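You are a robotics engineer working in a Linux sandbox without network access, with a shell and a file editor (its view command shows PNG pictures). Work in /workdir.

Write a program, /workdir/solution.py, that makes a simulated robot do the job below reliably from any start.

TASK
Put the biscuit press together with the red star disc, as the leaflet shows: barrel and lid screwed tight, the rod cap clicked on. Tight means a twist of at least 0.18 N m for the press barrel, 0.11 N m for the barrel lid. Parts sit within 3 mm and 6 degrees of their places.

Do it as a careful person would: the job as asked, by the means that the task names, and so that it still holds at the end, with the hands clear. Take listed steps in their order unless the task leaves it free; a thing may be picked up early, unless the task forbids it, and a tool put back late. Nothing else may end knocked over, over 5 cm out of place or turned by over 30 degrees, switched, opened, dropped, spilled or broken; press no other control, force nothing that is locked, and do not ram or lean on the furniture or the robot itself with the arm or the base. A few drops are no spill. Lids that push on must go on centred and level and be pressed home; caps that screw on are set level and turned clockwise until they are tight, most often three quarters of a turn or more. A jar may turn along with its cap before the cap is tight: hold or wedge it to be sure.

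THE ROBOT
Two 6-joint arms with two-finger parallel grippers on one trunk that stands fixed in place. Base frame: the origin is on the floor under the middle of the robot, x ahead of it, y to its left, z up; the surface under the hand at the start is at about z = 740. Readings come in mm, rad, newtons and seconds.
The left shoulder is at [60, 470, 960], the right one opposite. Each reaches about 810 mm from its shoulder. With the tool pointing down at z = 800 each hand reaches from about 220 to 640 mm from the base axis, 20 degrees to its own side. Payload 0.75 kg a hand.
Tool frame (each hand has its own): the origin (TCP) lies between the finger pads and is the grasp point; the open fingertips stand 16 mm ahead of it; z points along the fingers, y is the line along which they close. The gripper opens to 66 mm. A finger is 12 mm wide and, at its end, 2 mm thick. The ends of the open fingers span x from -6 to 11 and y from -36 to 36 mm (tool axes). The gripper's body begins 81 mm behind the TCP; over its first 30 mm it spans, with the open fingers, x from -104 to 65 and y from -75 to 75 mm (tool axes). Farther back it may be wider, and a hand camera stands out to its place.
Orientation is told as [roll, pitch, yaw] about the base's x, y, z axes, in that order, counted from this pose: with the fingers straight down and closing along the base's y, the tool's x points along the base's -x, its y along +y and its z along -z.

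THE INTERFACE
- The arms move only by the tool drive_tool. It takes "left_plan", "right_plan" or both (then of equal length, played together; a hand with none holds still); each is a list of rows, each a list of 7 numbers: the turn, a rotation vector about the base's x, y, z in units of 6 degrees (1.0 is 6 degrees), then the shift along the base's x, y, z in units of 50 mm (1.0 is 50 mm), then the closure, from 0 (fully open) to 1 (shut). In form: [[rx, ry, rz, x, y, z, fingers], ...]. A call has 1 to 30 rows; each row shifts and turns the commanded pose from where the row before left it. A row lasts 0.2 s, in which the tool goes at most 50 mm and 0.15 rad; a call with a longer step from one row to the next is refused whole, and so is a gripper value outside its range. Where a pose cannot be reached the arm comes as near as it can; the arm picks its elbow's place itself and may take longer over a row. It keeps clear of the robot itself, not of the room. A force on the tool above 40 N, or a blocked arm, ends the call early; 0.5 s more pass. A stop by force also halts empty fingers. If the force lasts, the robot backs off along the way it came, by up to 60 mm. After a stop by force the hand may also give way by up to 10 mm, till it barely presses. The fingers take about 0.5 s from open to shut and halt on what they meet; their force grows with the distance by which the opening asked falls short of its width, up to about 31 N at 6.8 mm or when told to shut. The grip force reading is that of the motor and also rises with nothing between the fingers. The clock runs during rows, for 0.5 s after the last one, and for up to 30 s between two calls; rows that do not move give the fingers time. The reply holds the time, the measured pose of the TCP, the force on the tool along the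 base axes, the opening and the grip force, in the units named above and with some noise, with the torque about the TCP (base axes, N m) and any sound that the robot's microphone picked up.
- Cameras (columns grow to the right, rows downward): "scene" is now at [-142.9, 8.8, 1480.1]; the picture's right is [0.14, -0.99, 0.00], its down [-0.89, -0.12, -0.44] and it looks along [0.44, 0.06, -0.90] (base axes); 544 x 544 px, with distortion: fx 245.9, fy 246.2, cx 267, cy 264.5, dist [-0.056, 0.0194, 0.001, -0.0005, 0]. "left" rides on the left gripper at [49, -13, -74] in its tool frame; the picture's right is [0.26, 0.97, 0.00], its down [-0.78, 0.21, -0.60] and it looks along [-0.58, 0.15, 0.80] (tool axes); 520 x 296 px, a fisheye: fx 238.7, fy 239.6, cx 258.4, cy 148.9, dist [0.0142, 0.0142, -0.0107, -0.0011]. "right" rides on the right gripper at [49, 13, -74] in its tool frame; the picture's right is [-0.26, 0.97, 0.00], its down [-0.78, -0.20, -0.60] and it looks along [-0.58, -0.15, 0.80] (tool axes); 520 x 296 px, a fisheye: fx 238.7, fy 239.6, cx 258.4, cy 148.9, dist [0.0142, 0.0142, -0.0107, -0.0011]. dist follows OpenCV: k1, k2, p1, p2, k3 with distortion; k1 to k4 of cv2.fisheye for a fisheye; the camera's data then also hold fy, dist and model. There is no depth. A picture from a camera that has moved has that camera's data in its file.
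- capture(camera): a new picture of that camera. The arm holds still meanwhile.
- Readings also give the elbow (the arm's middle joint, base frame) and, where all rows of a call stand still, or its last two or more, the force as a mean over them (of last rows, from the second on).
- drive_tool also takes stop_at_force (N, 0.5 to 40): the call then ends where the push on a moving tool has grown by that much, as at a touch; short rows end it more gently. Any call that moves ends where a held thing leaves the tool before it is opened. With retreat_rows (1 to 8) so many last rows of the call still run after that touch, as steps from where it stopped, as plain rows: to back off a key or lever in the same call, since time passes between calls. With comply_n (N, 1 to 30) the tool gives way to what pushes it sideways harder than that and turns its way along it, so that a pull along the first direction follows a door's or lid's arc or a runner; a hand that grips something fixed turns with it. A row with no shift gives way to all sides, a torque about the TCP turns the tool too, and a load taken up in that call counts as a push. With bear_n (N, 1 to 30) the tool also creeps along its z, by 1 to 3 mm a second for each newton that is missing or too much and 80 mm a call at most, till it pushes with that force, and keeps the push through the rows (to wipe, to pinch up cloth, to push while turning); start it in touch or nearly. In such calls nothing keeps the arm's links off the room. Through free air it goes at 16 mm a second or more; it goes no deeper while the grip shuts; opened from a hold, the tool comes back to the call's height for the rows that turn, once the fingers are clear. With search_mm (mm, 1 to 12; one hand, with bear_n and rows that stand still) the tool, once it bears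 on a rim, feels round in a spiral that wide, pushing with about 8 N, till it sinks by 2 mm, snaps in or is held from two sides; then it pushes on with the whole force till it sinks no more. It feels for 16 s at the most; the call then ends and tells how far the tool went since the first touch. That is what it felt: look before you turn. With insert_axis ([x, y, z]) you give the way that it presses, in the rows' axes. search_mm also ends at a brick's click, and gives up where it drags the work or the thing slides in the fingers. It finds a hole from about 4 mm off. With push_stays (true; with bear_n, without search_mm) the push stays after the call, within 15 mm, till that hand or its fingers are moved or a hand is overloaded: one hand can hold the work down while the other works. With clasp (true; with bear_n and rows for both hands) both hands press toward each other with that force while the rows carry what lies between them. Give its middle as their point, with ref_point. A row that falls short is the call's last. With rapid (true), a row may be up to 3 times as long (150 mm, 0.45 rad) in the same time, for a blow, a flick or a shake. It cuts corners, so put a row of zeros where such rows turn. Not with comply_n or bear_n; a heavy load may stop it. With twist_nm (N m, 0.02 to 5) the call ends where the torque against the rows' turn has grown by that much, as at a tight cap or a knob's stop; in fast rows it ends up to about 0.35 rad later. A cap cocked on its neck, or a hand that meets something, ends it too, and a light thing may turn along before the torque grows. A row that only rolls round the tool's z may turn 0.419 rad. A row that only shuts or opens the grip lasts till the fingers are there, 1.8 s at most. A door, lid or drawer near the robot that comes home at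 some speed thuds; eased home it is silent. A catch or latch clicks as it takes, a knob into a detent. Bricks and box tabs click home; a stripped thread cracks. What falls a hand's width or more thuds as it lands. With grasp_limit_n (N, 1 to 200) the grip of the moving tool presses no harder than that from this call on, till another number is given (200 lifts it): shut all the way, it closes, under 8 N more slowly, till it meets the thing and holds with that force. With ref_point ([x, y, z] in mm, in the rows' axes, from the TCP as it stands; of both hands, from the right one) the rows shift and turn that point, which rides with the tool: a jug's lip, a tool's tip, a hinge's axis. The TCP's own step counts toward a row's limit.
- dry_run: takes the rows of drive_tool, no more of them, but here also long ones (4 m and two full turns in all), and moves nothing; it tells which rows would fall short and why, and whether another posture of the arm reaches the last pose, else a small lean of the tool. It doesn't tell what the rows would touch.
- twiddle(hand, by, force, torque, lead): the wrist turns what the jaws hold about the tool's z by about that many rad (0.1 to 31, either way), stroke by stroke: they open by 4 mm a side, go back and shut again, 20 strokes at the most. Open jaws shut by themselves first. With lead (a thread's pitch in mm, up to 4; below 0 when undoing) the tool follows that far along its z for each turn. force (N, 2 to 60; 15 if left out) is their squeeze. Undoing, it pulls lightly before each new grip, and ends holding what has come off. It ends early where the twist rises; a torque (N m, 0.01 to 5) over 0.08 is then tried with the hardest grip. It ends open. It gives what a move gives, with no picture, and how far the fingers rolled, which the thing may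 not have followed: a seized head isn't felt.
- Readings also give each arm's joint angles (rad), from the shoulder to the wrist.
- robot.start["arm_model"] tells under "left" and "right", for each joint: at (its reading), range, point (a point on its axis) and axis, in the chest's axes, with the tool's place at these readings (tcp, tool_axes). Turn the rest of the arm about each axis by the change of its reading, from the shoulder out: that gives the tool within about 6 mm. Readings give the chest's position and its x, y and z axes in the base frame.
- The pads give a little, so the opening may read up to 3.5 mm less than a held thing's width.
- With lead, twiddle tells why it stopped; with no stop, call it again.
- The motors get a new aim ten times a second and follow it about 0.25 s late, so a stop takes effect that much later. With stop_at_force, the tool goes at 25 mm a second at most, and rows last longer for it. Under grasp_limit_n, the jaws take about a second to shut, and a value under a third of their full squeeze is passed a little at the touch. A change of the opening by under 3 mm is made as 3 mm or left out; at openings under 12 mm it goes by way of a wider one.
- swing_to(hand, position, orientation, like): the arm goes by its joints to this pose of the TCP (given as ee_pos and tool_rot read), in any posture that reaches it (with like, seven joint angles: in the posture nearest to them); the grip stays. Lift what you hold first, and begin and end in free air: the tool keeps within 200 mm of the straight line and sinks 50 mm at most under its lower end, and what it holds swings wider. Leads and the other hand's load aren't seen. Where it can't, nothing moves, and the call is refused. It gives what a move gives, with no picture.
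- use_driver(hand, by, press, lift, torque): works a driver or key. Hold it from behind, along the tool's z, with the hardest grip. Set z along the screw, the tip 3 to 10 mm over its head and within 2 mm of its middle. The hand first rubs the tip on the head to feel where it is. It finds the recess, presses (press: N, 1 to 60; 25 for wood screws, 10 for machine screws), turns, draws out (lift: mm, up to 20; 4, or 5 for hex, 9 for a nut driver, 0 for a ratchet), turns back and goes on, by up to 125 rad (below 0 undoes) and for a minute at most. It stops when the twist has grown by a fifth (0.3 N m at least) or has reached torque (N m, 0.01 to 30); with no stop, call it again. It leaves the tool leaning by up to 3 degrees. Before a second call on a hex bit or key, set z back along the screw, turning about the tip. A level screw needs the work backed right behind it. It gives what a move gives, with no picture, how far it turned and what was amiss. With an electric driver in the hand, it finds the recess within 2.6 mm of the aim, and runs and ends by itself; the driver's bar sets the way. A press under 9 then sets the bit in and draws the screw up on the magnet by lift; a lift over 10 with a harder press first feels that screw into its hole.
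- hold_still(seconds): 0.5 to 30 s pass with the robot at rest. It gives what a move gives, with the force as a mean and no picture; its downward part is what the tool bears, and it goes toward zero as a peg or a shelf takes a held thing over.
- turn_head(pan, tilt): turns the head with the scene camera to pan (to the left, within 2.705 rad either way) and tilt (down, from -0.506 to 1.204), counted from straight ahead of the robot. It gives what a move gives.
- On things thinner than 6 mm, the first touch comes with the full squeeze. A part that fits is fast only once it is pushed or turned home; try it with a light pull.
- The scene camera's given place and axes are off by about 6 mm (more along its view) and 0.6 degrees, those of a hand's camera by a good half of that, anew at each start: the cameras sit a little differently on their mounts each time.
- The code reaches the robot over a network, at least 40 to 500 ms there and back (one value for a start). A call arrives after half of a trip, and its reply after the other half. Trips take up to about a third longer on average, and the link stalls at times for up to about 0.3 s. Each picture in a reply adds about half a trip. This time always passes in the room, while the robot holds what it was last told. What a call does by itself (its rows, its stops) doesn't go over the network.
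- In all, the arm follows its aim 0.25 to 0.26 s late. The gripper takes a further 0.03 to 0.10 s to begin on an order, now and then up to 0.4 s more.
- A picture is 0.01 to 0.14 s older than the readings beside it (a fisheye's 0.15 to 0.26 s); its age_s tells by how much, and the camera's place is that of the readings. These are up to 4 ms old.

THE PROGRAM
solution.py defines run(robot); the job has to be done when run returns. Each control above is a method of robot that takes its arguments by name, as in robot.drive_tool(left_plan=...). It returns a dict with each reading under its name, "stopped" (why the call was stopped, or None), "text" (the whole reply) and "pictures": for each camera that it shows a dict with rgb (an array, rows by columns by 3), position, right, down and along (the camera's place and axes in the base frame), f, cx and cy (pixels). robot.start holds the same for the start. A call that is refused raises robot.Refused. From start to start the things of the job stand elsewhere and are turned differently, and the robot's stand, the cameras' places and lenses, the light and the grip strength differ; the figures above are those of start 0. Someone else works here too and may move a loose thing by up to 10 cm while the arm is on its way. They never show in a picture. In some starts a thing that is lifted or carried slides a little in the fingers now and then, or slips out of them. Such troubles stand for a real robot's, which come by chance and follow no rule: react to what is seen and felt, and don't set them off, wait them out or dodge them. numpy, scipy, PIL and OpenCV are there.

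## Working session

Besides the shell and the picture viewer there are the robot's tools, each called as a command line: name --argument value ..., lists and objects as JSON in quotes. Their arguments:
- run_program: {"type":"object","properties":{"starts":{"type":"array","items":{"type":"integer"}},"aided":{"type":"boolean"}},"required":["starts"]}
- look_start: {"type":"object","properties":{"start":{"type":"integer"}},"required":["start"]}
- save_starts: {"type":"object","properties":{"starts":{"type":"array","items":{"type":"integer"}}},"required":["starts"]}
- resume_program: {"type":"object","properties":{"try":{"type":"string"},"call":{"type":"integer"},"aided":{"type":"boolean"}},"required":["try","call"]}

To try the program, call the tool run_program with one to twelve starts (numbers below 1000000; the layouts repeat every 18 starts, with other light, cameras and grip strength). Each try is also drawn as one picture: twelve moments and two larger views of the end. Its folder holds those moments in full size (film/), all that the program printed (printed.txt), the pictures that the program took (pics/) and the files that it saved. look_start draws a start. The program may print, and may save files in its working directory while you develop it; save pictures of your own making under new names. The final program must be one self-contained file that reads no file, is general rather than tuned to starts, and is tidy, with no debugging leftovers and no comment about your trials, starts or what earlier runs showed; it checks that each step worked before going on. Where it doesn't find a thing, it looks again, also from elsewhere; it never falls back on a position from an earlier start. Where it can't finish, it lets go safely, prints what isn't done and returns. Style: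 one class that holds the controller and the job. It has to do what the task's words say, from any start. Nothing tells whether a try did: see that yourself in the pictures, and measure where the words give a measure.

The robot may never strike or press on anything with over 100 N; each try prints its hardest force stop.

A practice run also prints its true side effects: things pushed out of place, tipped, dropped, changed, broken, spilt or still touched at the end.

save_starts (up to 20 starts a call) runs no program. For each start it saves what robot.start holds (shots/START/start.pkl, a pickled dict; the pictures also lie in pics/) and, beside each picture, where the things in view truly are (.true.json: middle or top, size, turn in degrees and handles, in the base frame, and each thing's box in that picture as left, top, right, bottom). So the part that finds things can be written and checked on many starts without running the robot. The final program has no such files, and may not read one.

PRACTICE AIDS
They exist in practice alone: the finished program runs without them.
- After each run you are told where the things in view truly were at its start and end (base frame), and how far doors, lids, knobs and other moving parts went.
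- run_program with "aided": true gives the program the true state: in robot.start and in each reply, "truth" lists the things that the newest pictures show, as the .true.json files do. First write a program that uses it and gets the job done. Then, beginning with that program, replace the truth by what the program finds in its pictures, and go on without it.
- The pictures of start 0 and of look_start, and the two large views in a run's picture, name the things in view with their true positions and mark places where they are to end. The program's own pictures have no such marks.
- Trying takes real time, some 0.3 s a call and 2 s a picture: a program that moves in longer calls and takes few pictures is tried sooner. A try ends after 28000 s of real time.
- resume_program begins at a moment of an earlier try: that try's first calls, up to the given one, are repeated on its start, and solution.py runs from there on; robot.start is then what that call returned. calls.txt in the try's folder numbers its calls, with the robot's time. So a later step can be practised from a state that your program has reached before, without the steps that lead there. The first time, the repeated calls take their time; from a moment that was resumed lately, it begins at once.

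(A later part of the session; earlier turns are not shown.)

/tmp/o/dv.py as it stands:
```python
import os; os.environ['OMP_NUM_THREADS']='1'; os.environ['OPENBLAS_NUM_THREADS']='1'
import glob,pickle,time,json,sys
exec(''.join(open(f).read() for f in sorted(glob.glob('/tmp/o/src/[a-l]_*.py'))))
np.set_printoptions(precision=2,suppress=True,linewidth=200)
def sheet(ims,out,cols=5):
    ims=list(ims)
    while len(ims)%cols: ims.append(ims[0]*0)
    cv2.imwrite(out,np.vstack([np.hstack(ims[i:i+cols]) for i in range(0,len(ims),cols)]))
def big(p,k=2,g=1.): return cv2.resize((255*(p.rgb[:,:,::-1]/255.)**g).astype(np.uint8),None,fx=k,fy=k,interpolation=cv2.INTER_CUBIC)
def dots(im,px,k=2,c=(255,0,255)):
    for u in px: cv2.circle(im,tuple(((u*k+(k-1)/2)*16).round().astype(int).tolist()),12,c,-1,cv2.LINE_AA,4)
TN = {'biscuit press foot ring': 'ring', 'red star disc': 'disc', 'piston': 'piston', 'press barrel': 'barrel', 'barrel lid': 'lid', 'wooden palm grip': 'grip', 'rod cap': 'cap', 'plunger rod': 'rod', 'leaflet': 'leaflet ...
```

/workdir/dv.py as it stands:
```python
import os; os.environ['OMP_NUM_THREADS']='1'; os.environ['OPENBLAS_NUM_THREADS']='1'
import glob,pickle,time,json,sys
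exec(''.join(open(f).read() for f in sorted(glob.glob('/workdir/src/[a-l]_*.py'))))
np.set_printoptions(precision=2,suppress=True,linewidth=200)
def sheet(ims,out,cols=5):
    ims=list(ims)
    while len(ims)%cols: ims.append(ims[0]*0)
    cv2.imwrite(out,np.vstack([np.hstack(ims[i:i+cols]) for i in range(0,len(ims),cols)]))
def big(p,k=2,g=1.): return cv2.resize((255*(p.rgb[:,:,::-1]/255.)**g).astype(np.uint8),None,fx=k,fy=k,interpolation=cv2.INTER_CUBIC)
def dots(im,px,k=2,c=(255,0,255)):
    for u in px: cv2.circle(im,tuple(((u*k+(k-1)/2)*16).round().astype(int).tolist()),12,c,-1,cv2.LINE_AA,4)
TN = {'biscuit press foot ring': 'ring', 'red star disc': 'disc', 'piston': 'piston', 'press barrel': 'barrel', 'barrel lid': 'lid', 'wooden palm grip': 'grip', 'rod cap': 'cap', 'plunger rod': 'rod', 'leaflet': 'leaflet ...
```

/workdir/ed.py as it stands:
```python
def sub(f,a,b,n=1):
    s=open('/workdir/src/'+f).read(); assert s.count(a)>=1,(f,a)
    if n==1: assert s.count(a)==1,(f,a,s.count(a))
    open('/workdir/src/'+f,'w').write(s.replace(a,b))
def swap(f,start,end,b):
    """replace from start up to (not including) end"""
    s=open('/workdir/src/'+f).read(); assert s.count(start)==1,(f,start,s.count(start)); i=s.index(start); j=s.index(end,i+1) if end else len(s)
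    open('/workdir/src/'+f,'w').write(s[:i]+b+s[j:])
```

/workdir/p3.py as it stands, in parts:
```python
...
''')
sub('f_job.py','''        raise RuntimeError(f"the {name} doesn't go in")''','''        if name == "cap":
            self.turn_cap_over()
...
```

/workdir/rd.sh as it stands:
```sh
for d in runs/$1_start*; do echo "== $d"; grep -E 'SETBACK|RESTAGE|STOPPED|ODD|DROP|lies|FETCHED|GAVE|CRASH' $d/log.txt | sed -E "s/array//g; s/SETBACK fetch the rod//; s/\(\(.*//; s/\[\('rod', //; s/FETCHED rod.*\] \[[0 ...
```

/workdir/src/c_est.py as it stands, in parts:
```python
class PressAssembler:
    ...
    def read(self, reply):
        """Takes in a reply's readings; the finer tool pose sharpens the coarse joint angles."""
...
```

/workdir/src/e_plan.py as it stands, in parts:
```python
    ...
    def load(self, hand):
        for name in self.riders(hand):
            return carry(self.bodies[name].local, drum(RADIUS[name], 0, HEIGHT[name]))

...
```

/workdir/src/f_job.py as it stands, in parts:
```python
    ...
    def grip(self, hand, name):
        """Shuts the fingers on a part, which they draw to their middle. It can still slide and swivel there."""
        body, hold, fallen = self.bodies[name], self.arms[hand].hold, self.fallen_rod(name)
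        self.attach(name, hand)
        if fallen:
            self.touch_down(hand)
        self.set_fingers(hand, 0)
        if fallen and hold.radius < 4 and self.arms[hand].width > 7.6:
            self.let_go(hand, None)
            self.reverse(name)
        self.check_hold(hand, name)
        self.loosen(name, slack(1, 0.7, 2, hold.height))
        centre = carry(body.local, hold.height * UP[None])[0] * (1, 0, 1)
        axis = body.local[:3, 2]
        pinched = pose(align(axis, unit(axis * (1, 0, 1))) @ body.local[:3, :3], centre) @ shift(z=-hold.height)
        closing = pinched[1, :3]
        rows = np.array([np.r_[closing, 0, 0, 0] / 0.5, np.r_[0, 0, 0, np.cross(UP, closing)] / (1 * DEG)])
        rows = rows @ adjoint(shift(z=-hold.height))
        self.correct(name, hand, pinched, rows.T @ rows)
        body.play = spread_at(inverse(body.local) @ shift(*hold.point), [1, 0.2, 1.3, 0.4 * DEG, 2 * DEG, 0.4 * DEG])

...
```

run_program --starts '[2,4,5,6,8,11]' --aided true

```text
start 2: the program ran to its end; ended at 579 s after 223 calls; force stops 0; side effects: press rod is still touched; picture: runs/036_start2/film.png
truly, at the start (base frame, mm): biscuit press foot ring middle [497.0, -42.0, 760.0], turned 72.0 degrees; red star disc middle [424.0, 192.0, 760.0], turned -88.0 degrees; piston middle [603.0, 272.0, 764.0], turned 69.0 degrees; plunger rod middle [562.0, -321.0, 827.0], turned -92.0 degrees; wooden palm grip middle [468.0, -296.0, 760.0], turned 175.0 degrees; press barrel middle [495.0, 269.0, 773.0], turned 71.0 degrees; barrel lid middle [586.0, -172.0, 758.0], turned -45.0 degrees; rod cap middle [481.0, -147.0, 752.0], turned -177.0 degrees; yellow round disc middle [427.0, 127.0, 760.0], turned -88.0 degrees;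 blue flower disc middle [422.0, 257.0, 760.0], turned -88.0 degrees; parts board middle [484.0, 194.0, 748.0], turned -88.0 degrees; parts board middle [509.0, -264.0, 759.0], turned -92.0 degrees
truly, at the end (base frame, mm): biscuit press foot ring middle [371.0, -1.0, 760.0], turned 87.0 degrees; red star disc middle [424.0, 192.0, 760.0], turned -88.0 degrees; piston middle [603.0, 272.0, 764.0], turned 69.0 degrees; plunger rod middle [364.0, -13.0, 981.0], turned -22.0 degrees; wooden palm grip middle [468.0, -296.0, 760.0], turned 175.0 degrees; press barrel middle [495.0, 269.0, 773.0], turned 72.0 degrees; barrel lid middle [586.0, -172.0, 758.0], turned -45.0 degrees; rod cap middle [481.0, -147.0, 752.0], turned -177.0 degrees; yellow round disc middle [427.0, 127.0, 760.0], turned -88.0 degrees; blue flower disc middle [422.0, 256.0, 760.0], turned -88.0 degrees; parts board middle [484.0, 194.0, 748.0], turned -88.0 degrees; parts board middle [509.0, -264.0, 759.0], turned -92.0 degrees

start 4: the program ran to its end; ended at 514 s after 200 calls; force stops 0; side effects: press rod is still touched; picture: runs/036_start4/film.png
truly, at the start (base frame, mm): biscuit press foot ring middle [422.0, 60.0, 760.0], turned -114.0 degrees; red star disc middle [390.0, 240.0, 760.0], turned -90.0 degrees; piston middle [559.0, 355.0, 764.0], turned 72.0 degrees; plunger rod middle [505.0, -255.0, 827.0], turned -90.0 degrees; wooden palm grip middle [356.0, -315.0, 757.0], turned -124.0 degrees; press barrel middle [534.0, 263.0, 773.0], turned -17.0 degrees; barrel lid middle [520.0, -60.0, 750.0], turned 45.0 degrees; rod cap middle [417.0, -304.0, 756.0], turned 32.0 degrees; parts board middle [450.0, -200.0, 759.0], turned -90.0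 degrees; yellow round disc middle [390.0, 175.0, 760.0], turned -90.0 degrees; blue flower disc middle [390.0, 305.0, 760.0], turned -90.0 degrees; parts board middle [450.0, 240.0, 748.0], turned -90.0 degrees; leaflet middle [710.0, -78.0, 873.0], turned -93.0 degrees
truly, at the end (base frame, mm): biscuit press foot ring middle [306.0, -6.0, 760.0], turned -174.0 degrees; red star disc middle [390.0, 240.0, 760.0], turned -90.0 degrees; piston middle [559.0, 355.0, 764.0], turned 72.0 degrees; plunger rod middle [299.0, -29.0, 983.0], turned 164.0 degrees; wooden palm grip middle [356.0, -315.0, 757.0], turned -124.0 degrees; press barrel middle [534.0, 263.0, 773.0], turned -17.0 degrees; barrel lid middle [520.0, -60.0, 750.0], turned 45.0 degrees; rod cap middle [417.0, -304.0, 756.0], turned 32.0 degrees; blue flower disc middle [390.0, 305.0, 760.0], turned -90.0 degrees; yellow round disc middle [390.0, 175.0, 760.0], turned -90.0 degrees; parts board middle [450.0, -200.0, 759.0], turned -90.0 degrees; parts board middle [450.0, 240.0, 748.0], turned -90.0 degrees

start 5: the program ran to its end; ended at 831 s after 312 calls; force stops 0; side effects: press rod is still touched; picture: runs/036_start5/film.png
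truly, at the start (base frame, mm): biscuit press foot ring middle [434.0, 28.0, 760.0], turned -135.0 degrees; red star disc middle [390.0, 240.0, 760.0], turned -90.0 degrees; piston middle [495.0, 195.0, 767.0], turned -90.0 degrees; plunger rod middle [505.0, -255.0, 827.0], turned -90.0 degrees; wooden palm grip middle [442.0, -240.0, 760.0], turned 10.0 degrees; press barrel middle [523.0, 311.0, 773.0], turned 73.0 degrees; barrel lid middle [534.0, -126.0, 758.0], turned 95.0 degrees; rod cap middle [370.0, -242.0, 756.0], turned -122.0 degrees; yellow round disc middle [390.0, 175.0, 760.0], turned -90.0 degrees; parts board middle [450.0, 240.0, 748.0], turned -90.0 degrees; blue flower disc middle [390.0, 305.0, 760.0], turned -90.0 degrees; parts board middle [450.0, -200.0, 759.0], turned -90.0 degrees; leaflet middle [699.0, -27.0, 873.0], turned -90.0 degrees
truly, at the end (base frame, mm): biscuit press foot ring middle [338.0, -43.0, 760.0], turned -180.0 degrees; red star disc middle [390.0, 240.0, 760.0], turned -90.0 degrees; plunger rod middle [310.0, -3.0, 994.0], turned -7.0 degrees; wooden palm grip middle [442.0, -240.0, 760.0], turned 10.0 degrees; press barrel middle [523.0, 311.0, 773.0], turned 72.0 degrees; barrel lid middle [534.0, -126.0, 758.0], turned 95.0 degrees; rod cap middle [370.0, -242.0, 756.0], turned -122.0 degrees; yellow round disc middle [390.0, 175.0, 760.0], turned -90.0 degrees; parts board middle [450.0, -200.0, 759.0], turned -90.0 degrees; parts board middle [450.0, 240.0, 748.0], turned -90.0 degrees

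start 6: the program ran to its end; ended at 515 s after 158 calls; force stops 0; side effects: none; picture: runs/036_start6/film.png
truly, at the start (base frame, mm): biscuit press foot ring middle [370.0, -43.0, 760.0], turned -34.0 degrees; red star disc middle [340.0, 190.0, 760.0], turned -90.0 degrees; piston middle [439.0, 254.0, 767.0], turned -166.0 degrees; plunger rod middle [469.0, -306.0, 827.0], turned -86.0 degrees; wooden palm grip middle [318.0, -304.0, 760.0], turned 102.0 degrees; press barrel middle [584.0, 149.0, 765.0], turned -168.0 degrees; barrel lid middle [490.0, 24.0, 750.0], turned -124.0 degrees; rod cap middle [411.0, -351.0, 756.0], turned 148.0 degrees; parts board middle [410.0, -255.0, 759.0], turned -86.0 degrees; yellow round disc middle [340.0, 125.0, 760.0], turned -90.0 degrees; blue flower disc middle [340.0, 255.0, 760.0], turned -90.0 degrees; parts board middle [400.0, 190.0, 748.0], turned -90.0 degrees; leaflet middle [654.0, -123.0, 873.0], turned -90.0 degrees
truly, at the end (base frame, mm): biscuit press foot ring middle [312.0, 22.0, 760.0], turned -8.0 degrees; red star disc middle [340.0, 190.0, 760.0], turned -90.0 degrees; piston middle [439.0, 254.0, 767.0], turned -166.0 degrees; plunger rod middle [431.0, 419.0, 745.0], turned -13.0 degrees; wooden palm grip middle [318.0, -304.0, 760.0], turned 102.0 degrees; press barrel middle [584.0, 149.0, 765.0], turned -168.0 degrees; barrel lid middle [490.0, 24.0, 750.0], turned -124.0 degrees; rod cap middle [411.0, -351.0, 756.0], turned 148.0 degrees; blue flower disc middle [340.0, 255.0, 760.0], turned -90.0 degrees; parts board middle [400.0, 190.0, 748.0], turned -90.0 degrees; parts board middle [410.0, -255.0, 759.0], turned -86.0 degrees; yellow round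 disc middle [340.0, 125.0, 760.0], turned -90.0 degrees

start 8: the program ran to its end; ended at 743 s after 278 calls; force stops 0; side effects: press rod is still touched; picture: runs/036_start8/film.png
truly, at the start (base frame, mm): biscuit press foot ring middle [345.0, 47.0, 760.0], turned -9.0 degrees; red star disc middle [299.0, 244.0, 760.0], turned -87.0 degrees; piston middle [394.0, 224.0, 767.0], turned 64.0 degrees; plunger rod middle [418.0, -262.0, 827.0], turned -91.0 degrees; wooden palm grip middle [431.0, -311.0, 760.0], turned 84.0 degrees; press barrel middle [444.0, 345.0, 773.0], turned -136.0 degrees; barrel lid middle [453.0, 23.0, 750.0], turned -157.0 degrees; rod cap middle [379.0, -82.0, 750.0], turned 15.0 degrees; yellow round disc middle [303.0, 180.0, 760.0], turned -87.0 degrees; parts board middle [359.0, 248.0, 748.0], turned -87.0 degrees; parts board middle [363.0, -206.0, 759.0], turned -91.0 degrees; blue flower disc middle [296.0, 309.0, 760.0], turned -87.0 degrees; leaflet middle [611.0, 8.0, 873.0], turned -91.0 degrees
truly, at the end (base frame, mm): biscuit press foot ring middle [309.0, 1.0, 760.0], turned -10.0 degrees; red star disc middle [299.0, 244.0, 760.0], turned -87.0 degrees; piston middle [394.0, 224.0, 767.0], turned 64.0 degrees; plunger rod middle [312.0, 5.0, 991.0], turned 96.0 degrees; wooden palm grip middle [431.0, -311.0, 760.0], turned 83.0 degrees; press barrel middle [444.0, 345.0, 773.0], turned -136.0 degrees; barrel lid middle [458.0, 14.0, 750.0], turned -152.0 degrees; rod cap middle [379.0, -82.0, 750.0], turned 15.0 degrees; yellow round disc middle [303.0, 180.0, 760.0], turned -87.0 degrees; parts board middle [364.0, -206.0, 759.0], turned -91.0 degrees; leaflet middle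 [611.0, 8.0, 873.0], turned -91.0 degrees; parts board middle [359.0, 248.0, 748.0], turned -87.0 degrees; blue flower disc middle [296.0, 309.0, 760.0], turned -87.0 degrees

start 11: the program ran to its end; ended at 638 s after 228 calls; force stops 0; side effects: press rod is still touched; press rod was dropped, not set down; picture: runs/036_start11/film.png
truly, at the start (base frame, mm): biscuit press foot ring middle [380.0, 38.0, 760.0], turned 47.0 degrees; red star disc middle [290.0, 240.0, 760.0], turned -90.0 degrees; piston middle [395.0, 195.0, 767.0], turned -90.0 degrees; plunger rod middle [409.0, -259.0, 827.0], turned -94.0 degrees; wooden palm grip middle [309.0, -265.0, 760.0], turned -49.0 degrees; press barrel middle [432.0, 327.0, 774.0], turned -175.0 degrees; barrel lid middle [423.0, -115.0, 758.0], turned 69.0 degrees; rod cap middle [265.0, -203.0, 756.0], turned 44.0 degrees; parts board middle [357.0, -200.0, 759.0], turned -94.0 degrees; yellow round disc middle [290.0, 175.0, 760.0], turned -90.0 degrees; leaflet middle [606.0, -51.0, 873.0], turned -86.0 degrees; parts board middle [350.0, 240.0, 748.0], turned -90.0 degrees; blue flower disc middle [290.0, 305.0, 760.0], turned -90.0 degrees
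truly, at the end (base frame, mm): biscuit press foot ring middle [312.0, -7.0, 760.0], turned -12.0 degrees; red star disc middle [290.0, 240.0, 760.0], turned -90.0 degrees; piston middle [395.0, 195.0, 767.0], turned -90.0 degrees; plunger rod middle [310.0, -5.0, 990.0], turned -55.0 degrees; wooden palm grip middle [309.0, -265.0, 760.0], turned -49.0 degrees; barrel lid middle [423.0, -114.0, 758.0], turned 69.0 degrees; rod cap middle [265.0, -202.0, 756.0], turned 44.0 degrees; yellow round disc middle [290.0, 175.0, 760.0], turned -90.0 degrees; parts board middle [358.0, -200.0, 759.0], turned -94.0 degrees; leaflet middle [606.0, -51.0, 873.0], turned -86.0 degrees; parts board middle [350.0, 240.0, 748.0], turned -90.0 degrees; blue flower disc middle [290.0, 305.0, 760.0], turned -90.0 degrees
```

```bash
cd /workdir; bash rd.sh 036
```

```text
== runs/036_start11
56 DROP;79 FETCHED 5, 982], 1, -169)] 5.8;
98    lies [369, -364, 749], 87, 162)] ;125 FETCHED -28, 991], 6, 95)] 6.1;
143    lies [414, -384, 745], 90, 111)] ;158  is the wrong way round;186 FETCHED -11, 983], 6, 30)] 5.8;
199    lies [375, 95, 745], 90, 65)] ;227 FETCHED -5, 990], 3, -55)] 5.8;
== runs/036_start2

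66    lies [501, 125, 753], 90, 170)] ;80  is the wrong way round;106 FETCHED -5, 999], 7, -151)] 4;
121    lies [482, -68, 745], 90, 140)] ;145 FETCHED -7, 992], 4, 22)] 6.2;
157    lies [346, -100, 745], 90, 19)] ;183 FETCHED -7, 995], 5, -7)] 6;
197    lies [322, -312, 745], 90, 38)] ;222 FETCHED -13, 981], 3, -22)] 6.2;
== runs/036_start4

61    lies [460, 43, 745], 90, -178)] ;86 FETCHED -7, 990], 1, -24)] 5.9;
99    lies [510, -134, 753], 90, -145)] ;124 FETCHED -8, 992], 1, 32)] 5.9;
137    lies [431, -133, 753], 90, -63)] ;160 FETCHED -7, 992], 1, 33)] 5.9;
174    lies [380, -171, 753], 90, -115)] ;199 FETCHED -29, 982], 5, 164)] 3.9;
== runs/036_start5

69    lies [494, 54, 745], 90, 9)] ;97 FETCHED 6, 992], 4, -135)] 6.1;
110    lies [331, -93, 769], 78, -160)] ;110 RESTAGE rod;124  isn't between the fingers;127    lies [333, -92, 769], 78, -159)] ;127 RESTAGE rod;142  isn't between the fingers;145    lies [334, -92, 769], 78, -163)] ;145 RESTAGE rod;159  isn't between the fingers;162    lies [338, -91, 769], 78, -163)] ;162 RESTAGE rod;180  isn't between the fingers;183    lies [340, -90, 769], 78, -165)] ;183 RESTAGE rod;234 FETCHED 0, 988], 1, 142)] 6.1;
247    lies [420, -322, 751], 96, 9)] ;272 FETCHED -3, 986], 5, 174)] 5.7;
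285    lies [459, 26, 745], 90, -91)] ;311 FETCHED -3, 994], 2, -7)] 6.1;
== runs/036_start6

66    lies [358, 43, 745], 90, -114)] ;66 RESTAGE rod;66  can't be moved as it lies;80    lies [358, 43, 745], 90, -114)] ;99  is the wrong way round;114  is the wrong way round;119  can't be taken as it lies;119 RESTAGE rod;158  is the wrong way round;158 GAVE UP rod;
== runs/036_start8
16 SETBACK place_press the ring isn't as it was seen;18    lies [('ring', [377, 3, 760], 0, -10)] ;
60    lies [303, -166, 753], 90, -144)] ;84 FETCHED 0, 992], 1, 84)] 5.7;
98    lies [409, 99, 749], 94, -137)] ;98 RESTAGE rod;150 FETCHED 4, 992], 2, -90)] 6;
163    lies [378, 85, 749], 94, 2)] ;190 FETCHED -3, 991], 4, 130)] 6;
209    lies [339, 73, 748], 94, -5)] ;209 RESTAGE rod;252  is the wrong way round;277 FETCHED 6, 991], 5, 96)] 6;
```

```bash
cd /workdir; awk -F'[# ]+' '$2>=80 && $2<=158' runs/036_start6/log.txt | grep -E 'streak|plan|touch|SETB|grip' | sed 's/array//g' | cut -c1-135 | head -50; RAW=1 K=1 C=3 python3 show.py 036_start6 83 85 87 102 104 106 2>&1 | tail -1; cat show.py | head -20
```

```text
#80 t287 streak False 0.70051324 [362.  40. 750.] [ 91.4 -40.7] [('rod', [358.0, 43.0, 745.0], 90, -114.0)]
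#80 t287 plan rod left cost 7.9 lean -90 h 143 w 26.6 [-0.9  1.   0.9 -0.1  1.3 -0.4]
#83 t300 streak True 0.56478363 [390.  26. 750.] [ 89.9 -43.8] [('rod', [385.0, 29.0, 745.0], 90, -114.0)]
#83 t300 plan rod right cost 9.1 lean -90 h 143 w 15.6 [0.8 0.9 1.  0.1 1.1 1.3]
#87 t318 streak True 0.37131447 [390.  26. 750.] [ 88.3 -46.9] [('rod', [385.0, 29.0, 745.0], 90, -114.0)]
#89 t321 streak True 0.40303797 [390.  24. 750.] [ 90.6 -42.3] [('rod', [385.0, 29.0, 745.0], 90, -114.0)]
#92 t328 grip rod at [-0.6  0.4 -1.1] axis [-57.3  -0.1   0. ]
#93 t330 touch [-0.1 -0.1 -4.9] [-3.6, -3.6, 2.4]
#94 t332 touch [0.2 0.3 0. ] [-7.2, -7.1, 6.1]
#99 t342 SETBACK fetch the rod is the wrong way round
#99 t342 plan rod left cost 7.7 lean 75 h 143 w 26.6 [-1.   0.5  1.8  0.2  0.7 -0.7]
#102 t355 streak True 0.92799824 [388.  20. 750.] [-90.7  42. ] [('rod', [383.0, 25.0, 745.0], 90, 66.0)]
#104 t358 streak True 0.9341161 [388.  20. 750.] [-90.7  42. ] [('rod', [383.0, 25.0, 745.0], 90, 66.0)]
#107 t366 grip rod at [-1.1  0.4 -0.3] axis [ 55.4   0.  -14.7]
#108 t368 touch [-0.3 -0.9 -3.9] [-2.9, 2.5, 7.1]
#109 t370 touch [ 0.6 -1.  -0.4] [-9.0, 12.1, 16.6]
#114 t380 SETBACK fetch the rod is the wrong way round
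#114 t380 plan rod right cost 9.4 lean -90 h 143 w 26.6 [0.8 1.  0.8 0.1 1.3 1.3]
#119 t396 streak True 0.34530216 [396.  34. 750.] [ 83.  -55.7] [('rod', [390.0, 37.0, 745.0], 90, -120.0)]
#119 t396 plan rod left cost inf lean 12 h 140 w 26.6 [-0.8  1.7  0.2 -1.2  2.9 -1.7]
#119 t396 SETBACK fetch the rod can't be taken as it lies
#119 t396 plan rod left cost 2.1 lean -90 h 80 w 30 [-0.9  0.9  1.   0.1  1.3 -0.3]
#124 t443 streak True 0.7511376 [396.  32. 750.] [ 84.9 -52.8] [('rod', [390.0, 37.0, 745.0], 90, -120.0)]
#126 t446 streak True 0.73365426 [396.  32. 750.] [ 84.9 -52.8] [('rod', [390.0, 37.0, 745.0], 90, -120.0)]
#128 t451 grip rod at [-1.3 -0.1 -0.3] axis [-57.3   0.2  -0.5]
#129 t454 touch [-0.1  0.1 -6.1] [-1.2, 0.7, 5.8]
#130 t456 touch [ 0.  -0.3 -0.1] [-3.0, 3.5, 14.3]
#144 t485 streak True 0.78275126 [438. 416. 750.] [22.1 97.5] [('rod', [430.0, 418.0, 745.0], 90, -12.0)]
#144 t485 plan rod left cost 5.6 lean -60 h 143 w 26.6 [ 0.3  0.6  1.7 -0.5  1.2 -0.7]
#147 t493 streak True 0.3688734 [438. 416. 750.] [20.4 97.9] [('rod', [430.0, 418.0, 745.0], 90, -12.0)]
#149 t496 streak True 0.38412273 [436. 416. 750.] [23.8 97.1] [('rod', [430.0, 418.0, 745.0], 90, -12.0)]
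#151 t501 grip rod at [ 0.3 -0.5  0.4] axis [-49.5  -0.3 -28.8]
#152 t504 touch [ 1.4  0.7 -4.4] [-3.2, -1.1, 3.3]
#153 t506 touch [ 1.9  0.3 -0.1] [-9.5, -2.4, 13.7]
#158 t515 SETBACK fetch the rod is the wrong way round
# show.py run_dir n1 n2 ... (call numbers; ranges a-b)  [env K scale, C cols]
exec(open('lab.py').read().split("if __name__")[0])
d=glob.glob('runs/*'+sys.argv[1]+'*')[-1] if not os.path.isdir(sys.argv[1]) else sys.argv[1]
L=pickle.load(open(d+'/log.pkl','rb')); k=float(os.environ.get('K',1)); ims=[]
want=set()
for x in sys.argv[2:]:
    lo,hi=(x.split('-')*2)[:2] if '-' in x else (x,x); want|=set(range(int(lo),int(hi)+1))
for st in L['states']:
    if st['n'] not in want: continue
    p=pic_of(st); a=revive(st['state']); im=big(p,k,float(os.environ.get('G',1)))
    if not os.environ.get('RAW'):
      for n,r,f,_ in st['fits']:
        for u in f.pixels[::1 if k>1.4 else 2]: cv2.circle(im,tuple(((u*k+(k-1)/2)*16).round().astype(int).tolist()),8,(255,0,255) if r else (0,0,255),-1,cv2.LINE_AA,4)
    im=im[::-1,::-1].copy(); cv2.putText(im,f"{st['n']} {st['hand']}",(5,15),0,.5,(0,255,255),1); ims.append(im)
sheet(ims,'v/m.png',min(len(ims),int(os.environ.get('C',3))))
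```

```bash
cd /workdir; RAW=1 K=1 C=3 python3 show.py 036_start6 83 87 89 102 104 119 147 149 | tail -1; python3 - <<'E'
import pickle
exec(open('/workdir/dv.py').read())
L=pickle.load(open('/workdir/runs/036_start6/log.pkl','rb'))
for n,k,kw,r in L['calls']:
    if n in (97,98,112,113,156,157) and k=='drive_tool':
        h=[x for x in kw if x.endswith('_plan')][0][:-5]
        print(n,k,len(kw[h+'_plan']),kw[h+'_plan'][-1][-1],r[h+'_width'],r[h+'_grasp_force'],r[h+'_ee_pos'],r[h+'_ft_force'])
E
```

```text
97 drive_tool 3 1.0 9.0 24.1 [444.3, -2.8, 761.6] [4.6, 4.3, 3.6]
98 drive_tool 3 0.7121212121212122 18.5 0.0 [444.3, -2.3, 762.2] [4.7, 5.8, 2.1]
112 drive_tool 3 1.0 22.8 23.8 [328.8, 53.2, 758.9] [-1.3, 2.9, 2.0]
113 drive_tool 3 0.503030303030303 32.8 0.2 [328.9, 53.1, 759.2] [-2.6, 3.2, 0.6]
156 drive_tool 3 1.0 9.0 23.8 [447.3, 488.6, 757.5] [-1.4, -0.8, 0.0]
157 drive_tool 3 0.7121212121212122 19.0 0.1 [447.7, 488.6, 757.5] [-1.8, -0.8, -0.2]
```

View /workdir/v/m.png

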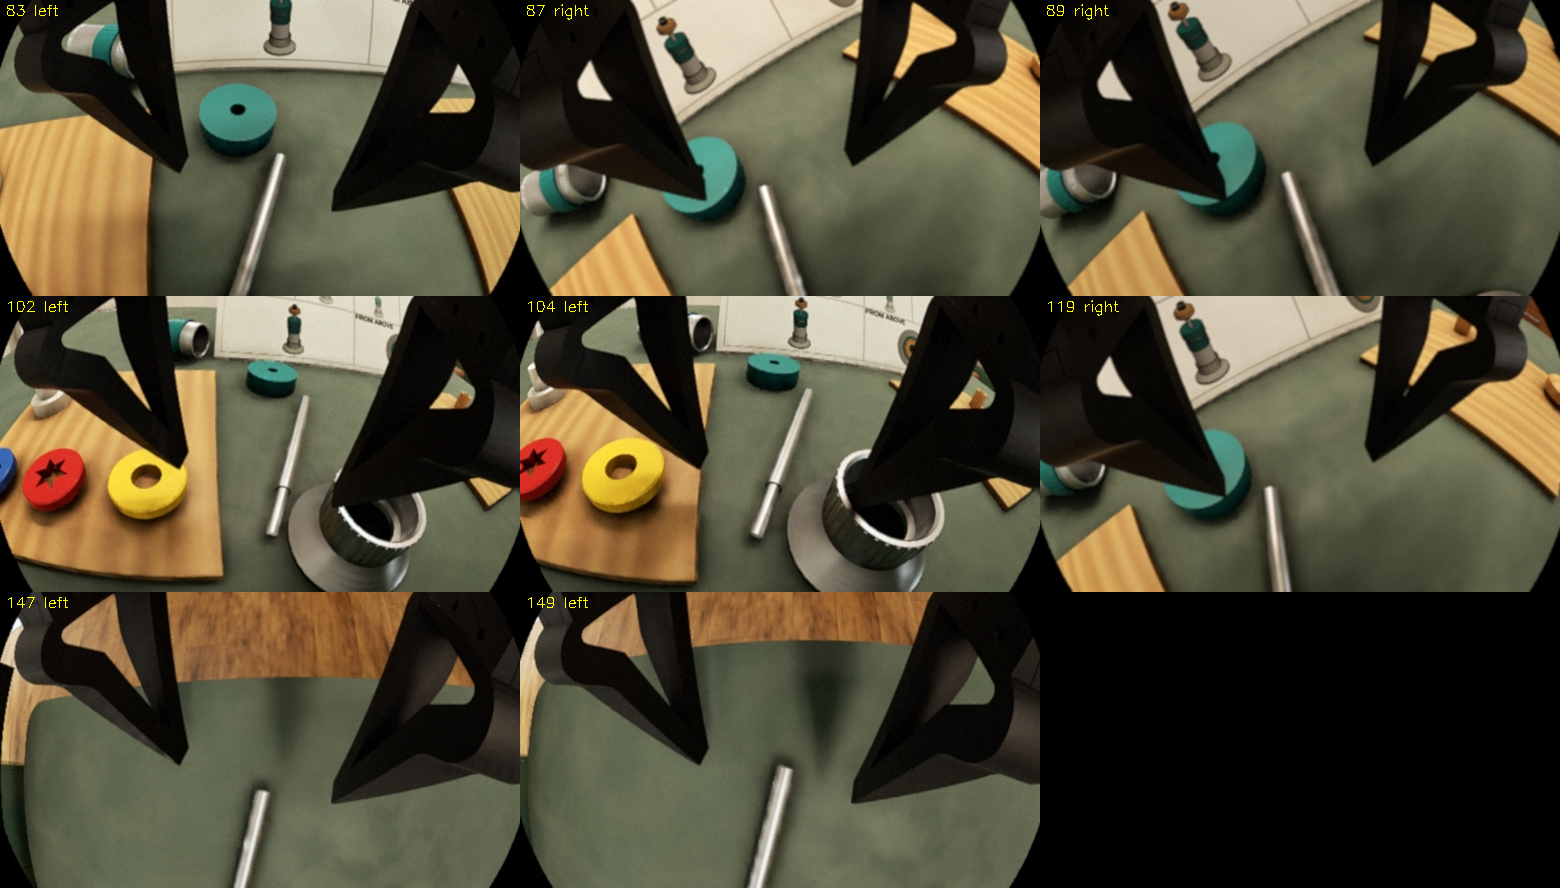

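```bash
cd /workdir; python3 - <<'E'
exec(open('/workdir/ed.py').read())
sub('f_job.py','''hold.radius < 4 and self.arms[hand].width > 7.6:''','''hold.radius < 4 and 7.6 < self.arms[hand].width < 11:  # that is the thick end''')
E
./mk.sh e7.py; cat e7.py; cat final.py; cat events.py | head -30; rm -rf old/src_037; cp -r src old/src_037; df -h /workdir | tail -1
```

```text
def run(robot):
    a = Dev(robot)
    try:
        a.assemble()
    except Exception:
        note(traceback.format_exc()); print('CRASH')
    a.done()
import glob,re
s=''.join(open(f).read() for f in sorted(glob.glob('/workdir/src/[a-l]_*.py')))
s=''.join(l for l in s.splitlines(True) if not re.match(r"\s*(self\.trace\(|self\.last_fit = |fit\.surprise = )",l))
s+='''

def run(robot):
    PressAssembler(robot).assemble()
'''
open('/workdir/solution.py','w').write(s); compile(s,'solution.py','exec')
print(len(s.splitlines()),'lines; longest',max(map(len,s.splitlines())))
# moves of things far from both hands, and stops
exec(open('dv.py').read())
for d in sorted(sum([glob.glob('runs/'+x+'*') for x in sys.argv[1].split(',')],[])):
  try: L=pickle.load(open(d+'/log.pkl','rb'))
  except Exception: continue
  if 'calls' not in L: continue
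  last={}; out=[]; pr=None
  for n,k,kw,r in L['calls']:
    if 'left_ee_pos' not in r: continue
    if r.get('stopped'): out.append(f"#{n} STOP {r['stopped'][:70]}")
    for t in r.get('truth') or []:
        m=TN.get(t['name'])
        if not m: continue
        c=np.array(t['centre'])
        if m in last and np.linalg.norm(c-last[m][0])>12:
            held=any(np.linalg.norm(np.array(x[h+'_ee_pos'])-cc)<95 and x[h+'_grasp_force']>10 for x,cc in((r,c),(last[m][1],last[m][0])) for h in HANDS)
            if not held: out.append(f"#{n} t{r['time']:.0f} {m} {last[m][0]}->{c} tilt {last[m][2]}->{t['tilt']} hand {min(np.linalg.norm(np.array(r[h+'_ee_pos'])-last[m][0]) for h in HANDS):.0f}")
        last[m]=(c,r,t['tilt'])
  print(d[5:],*out[:6],sep='\n    ')
/dev/vda        252G   12G   70G  15% /
```

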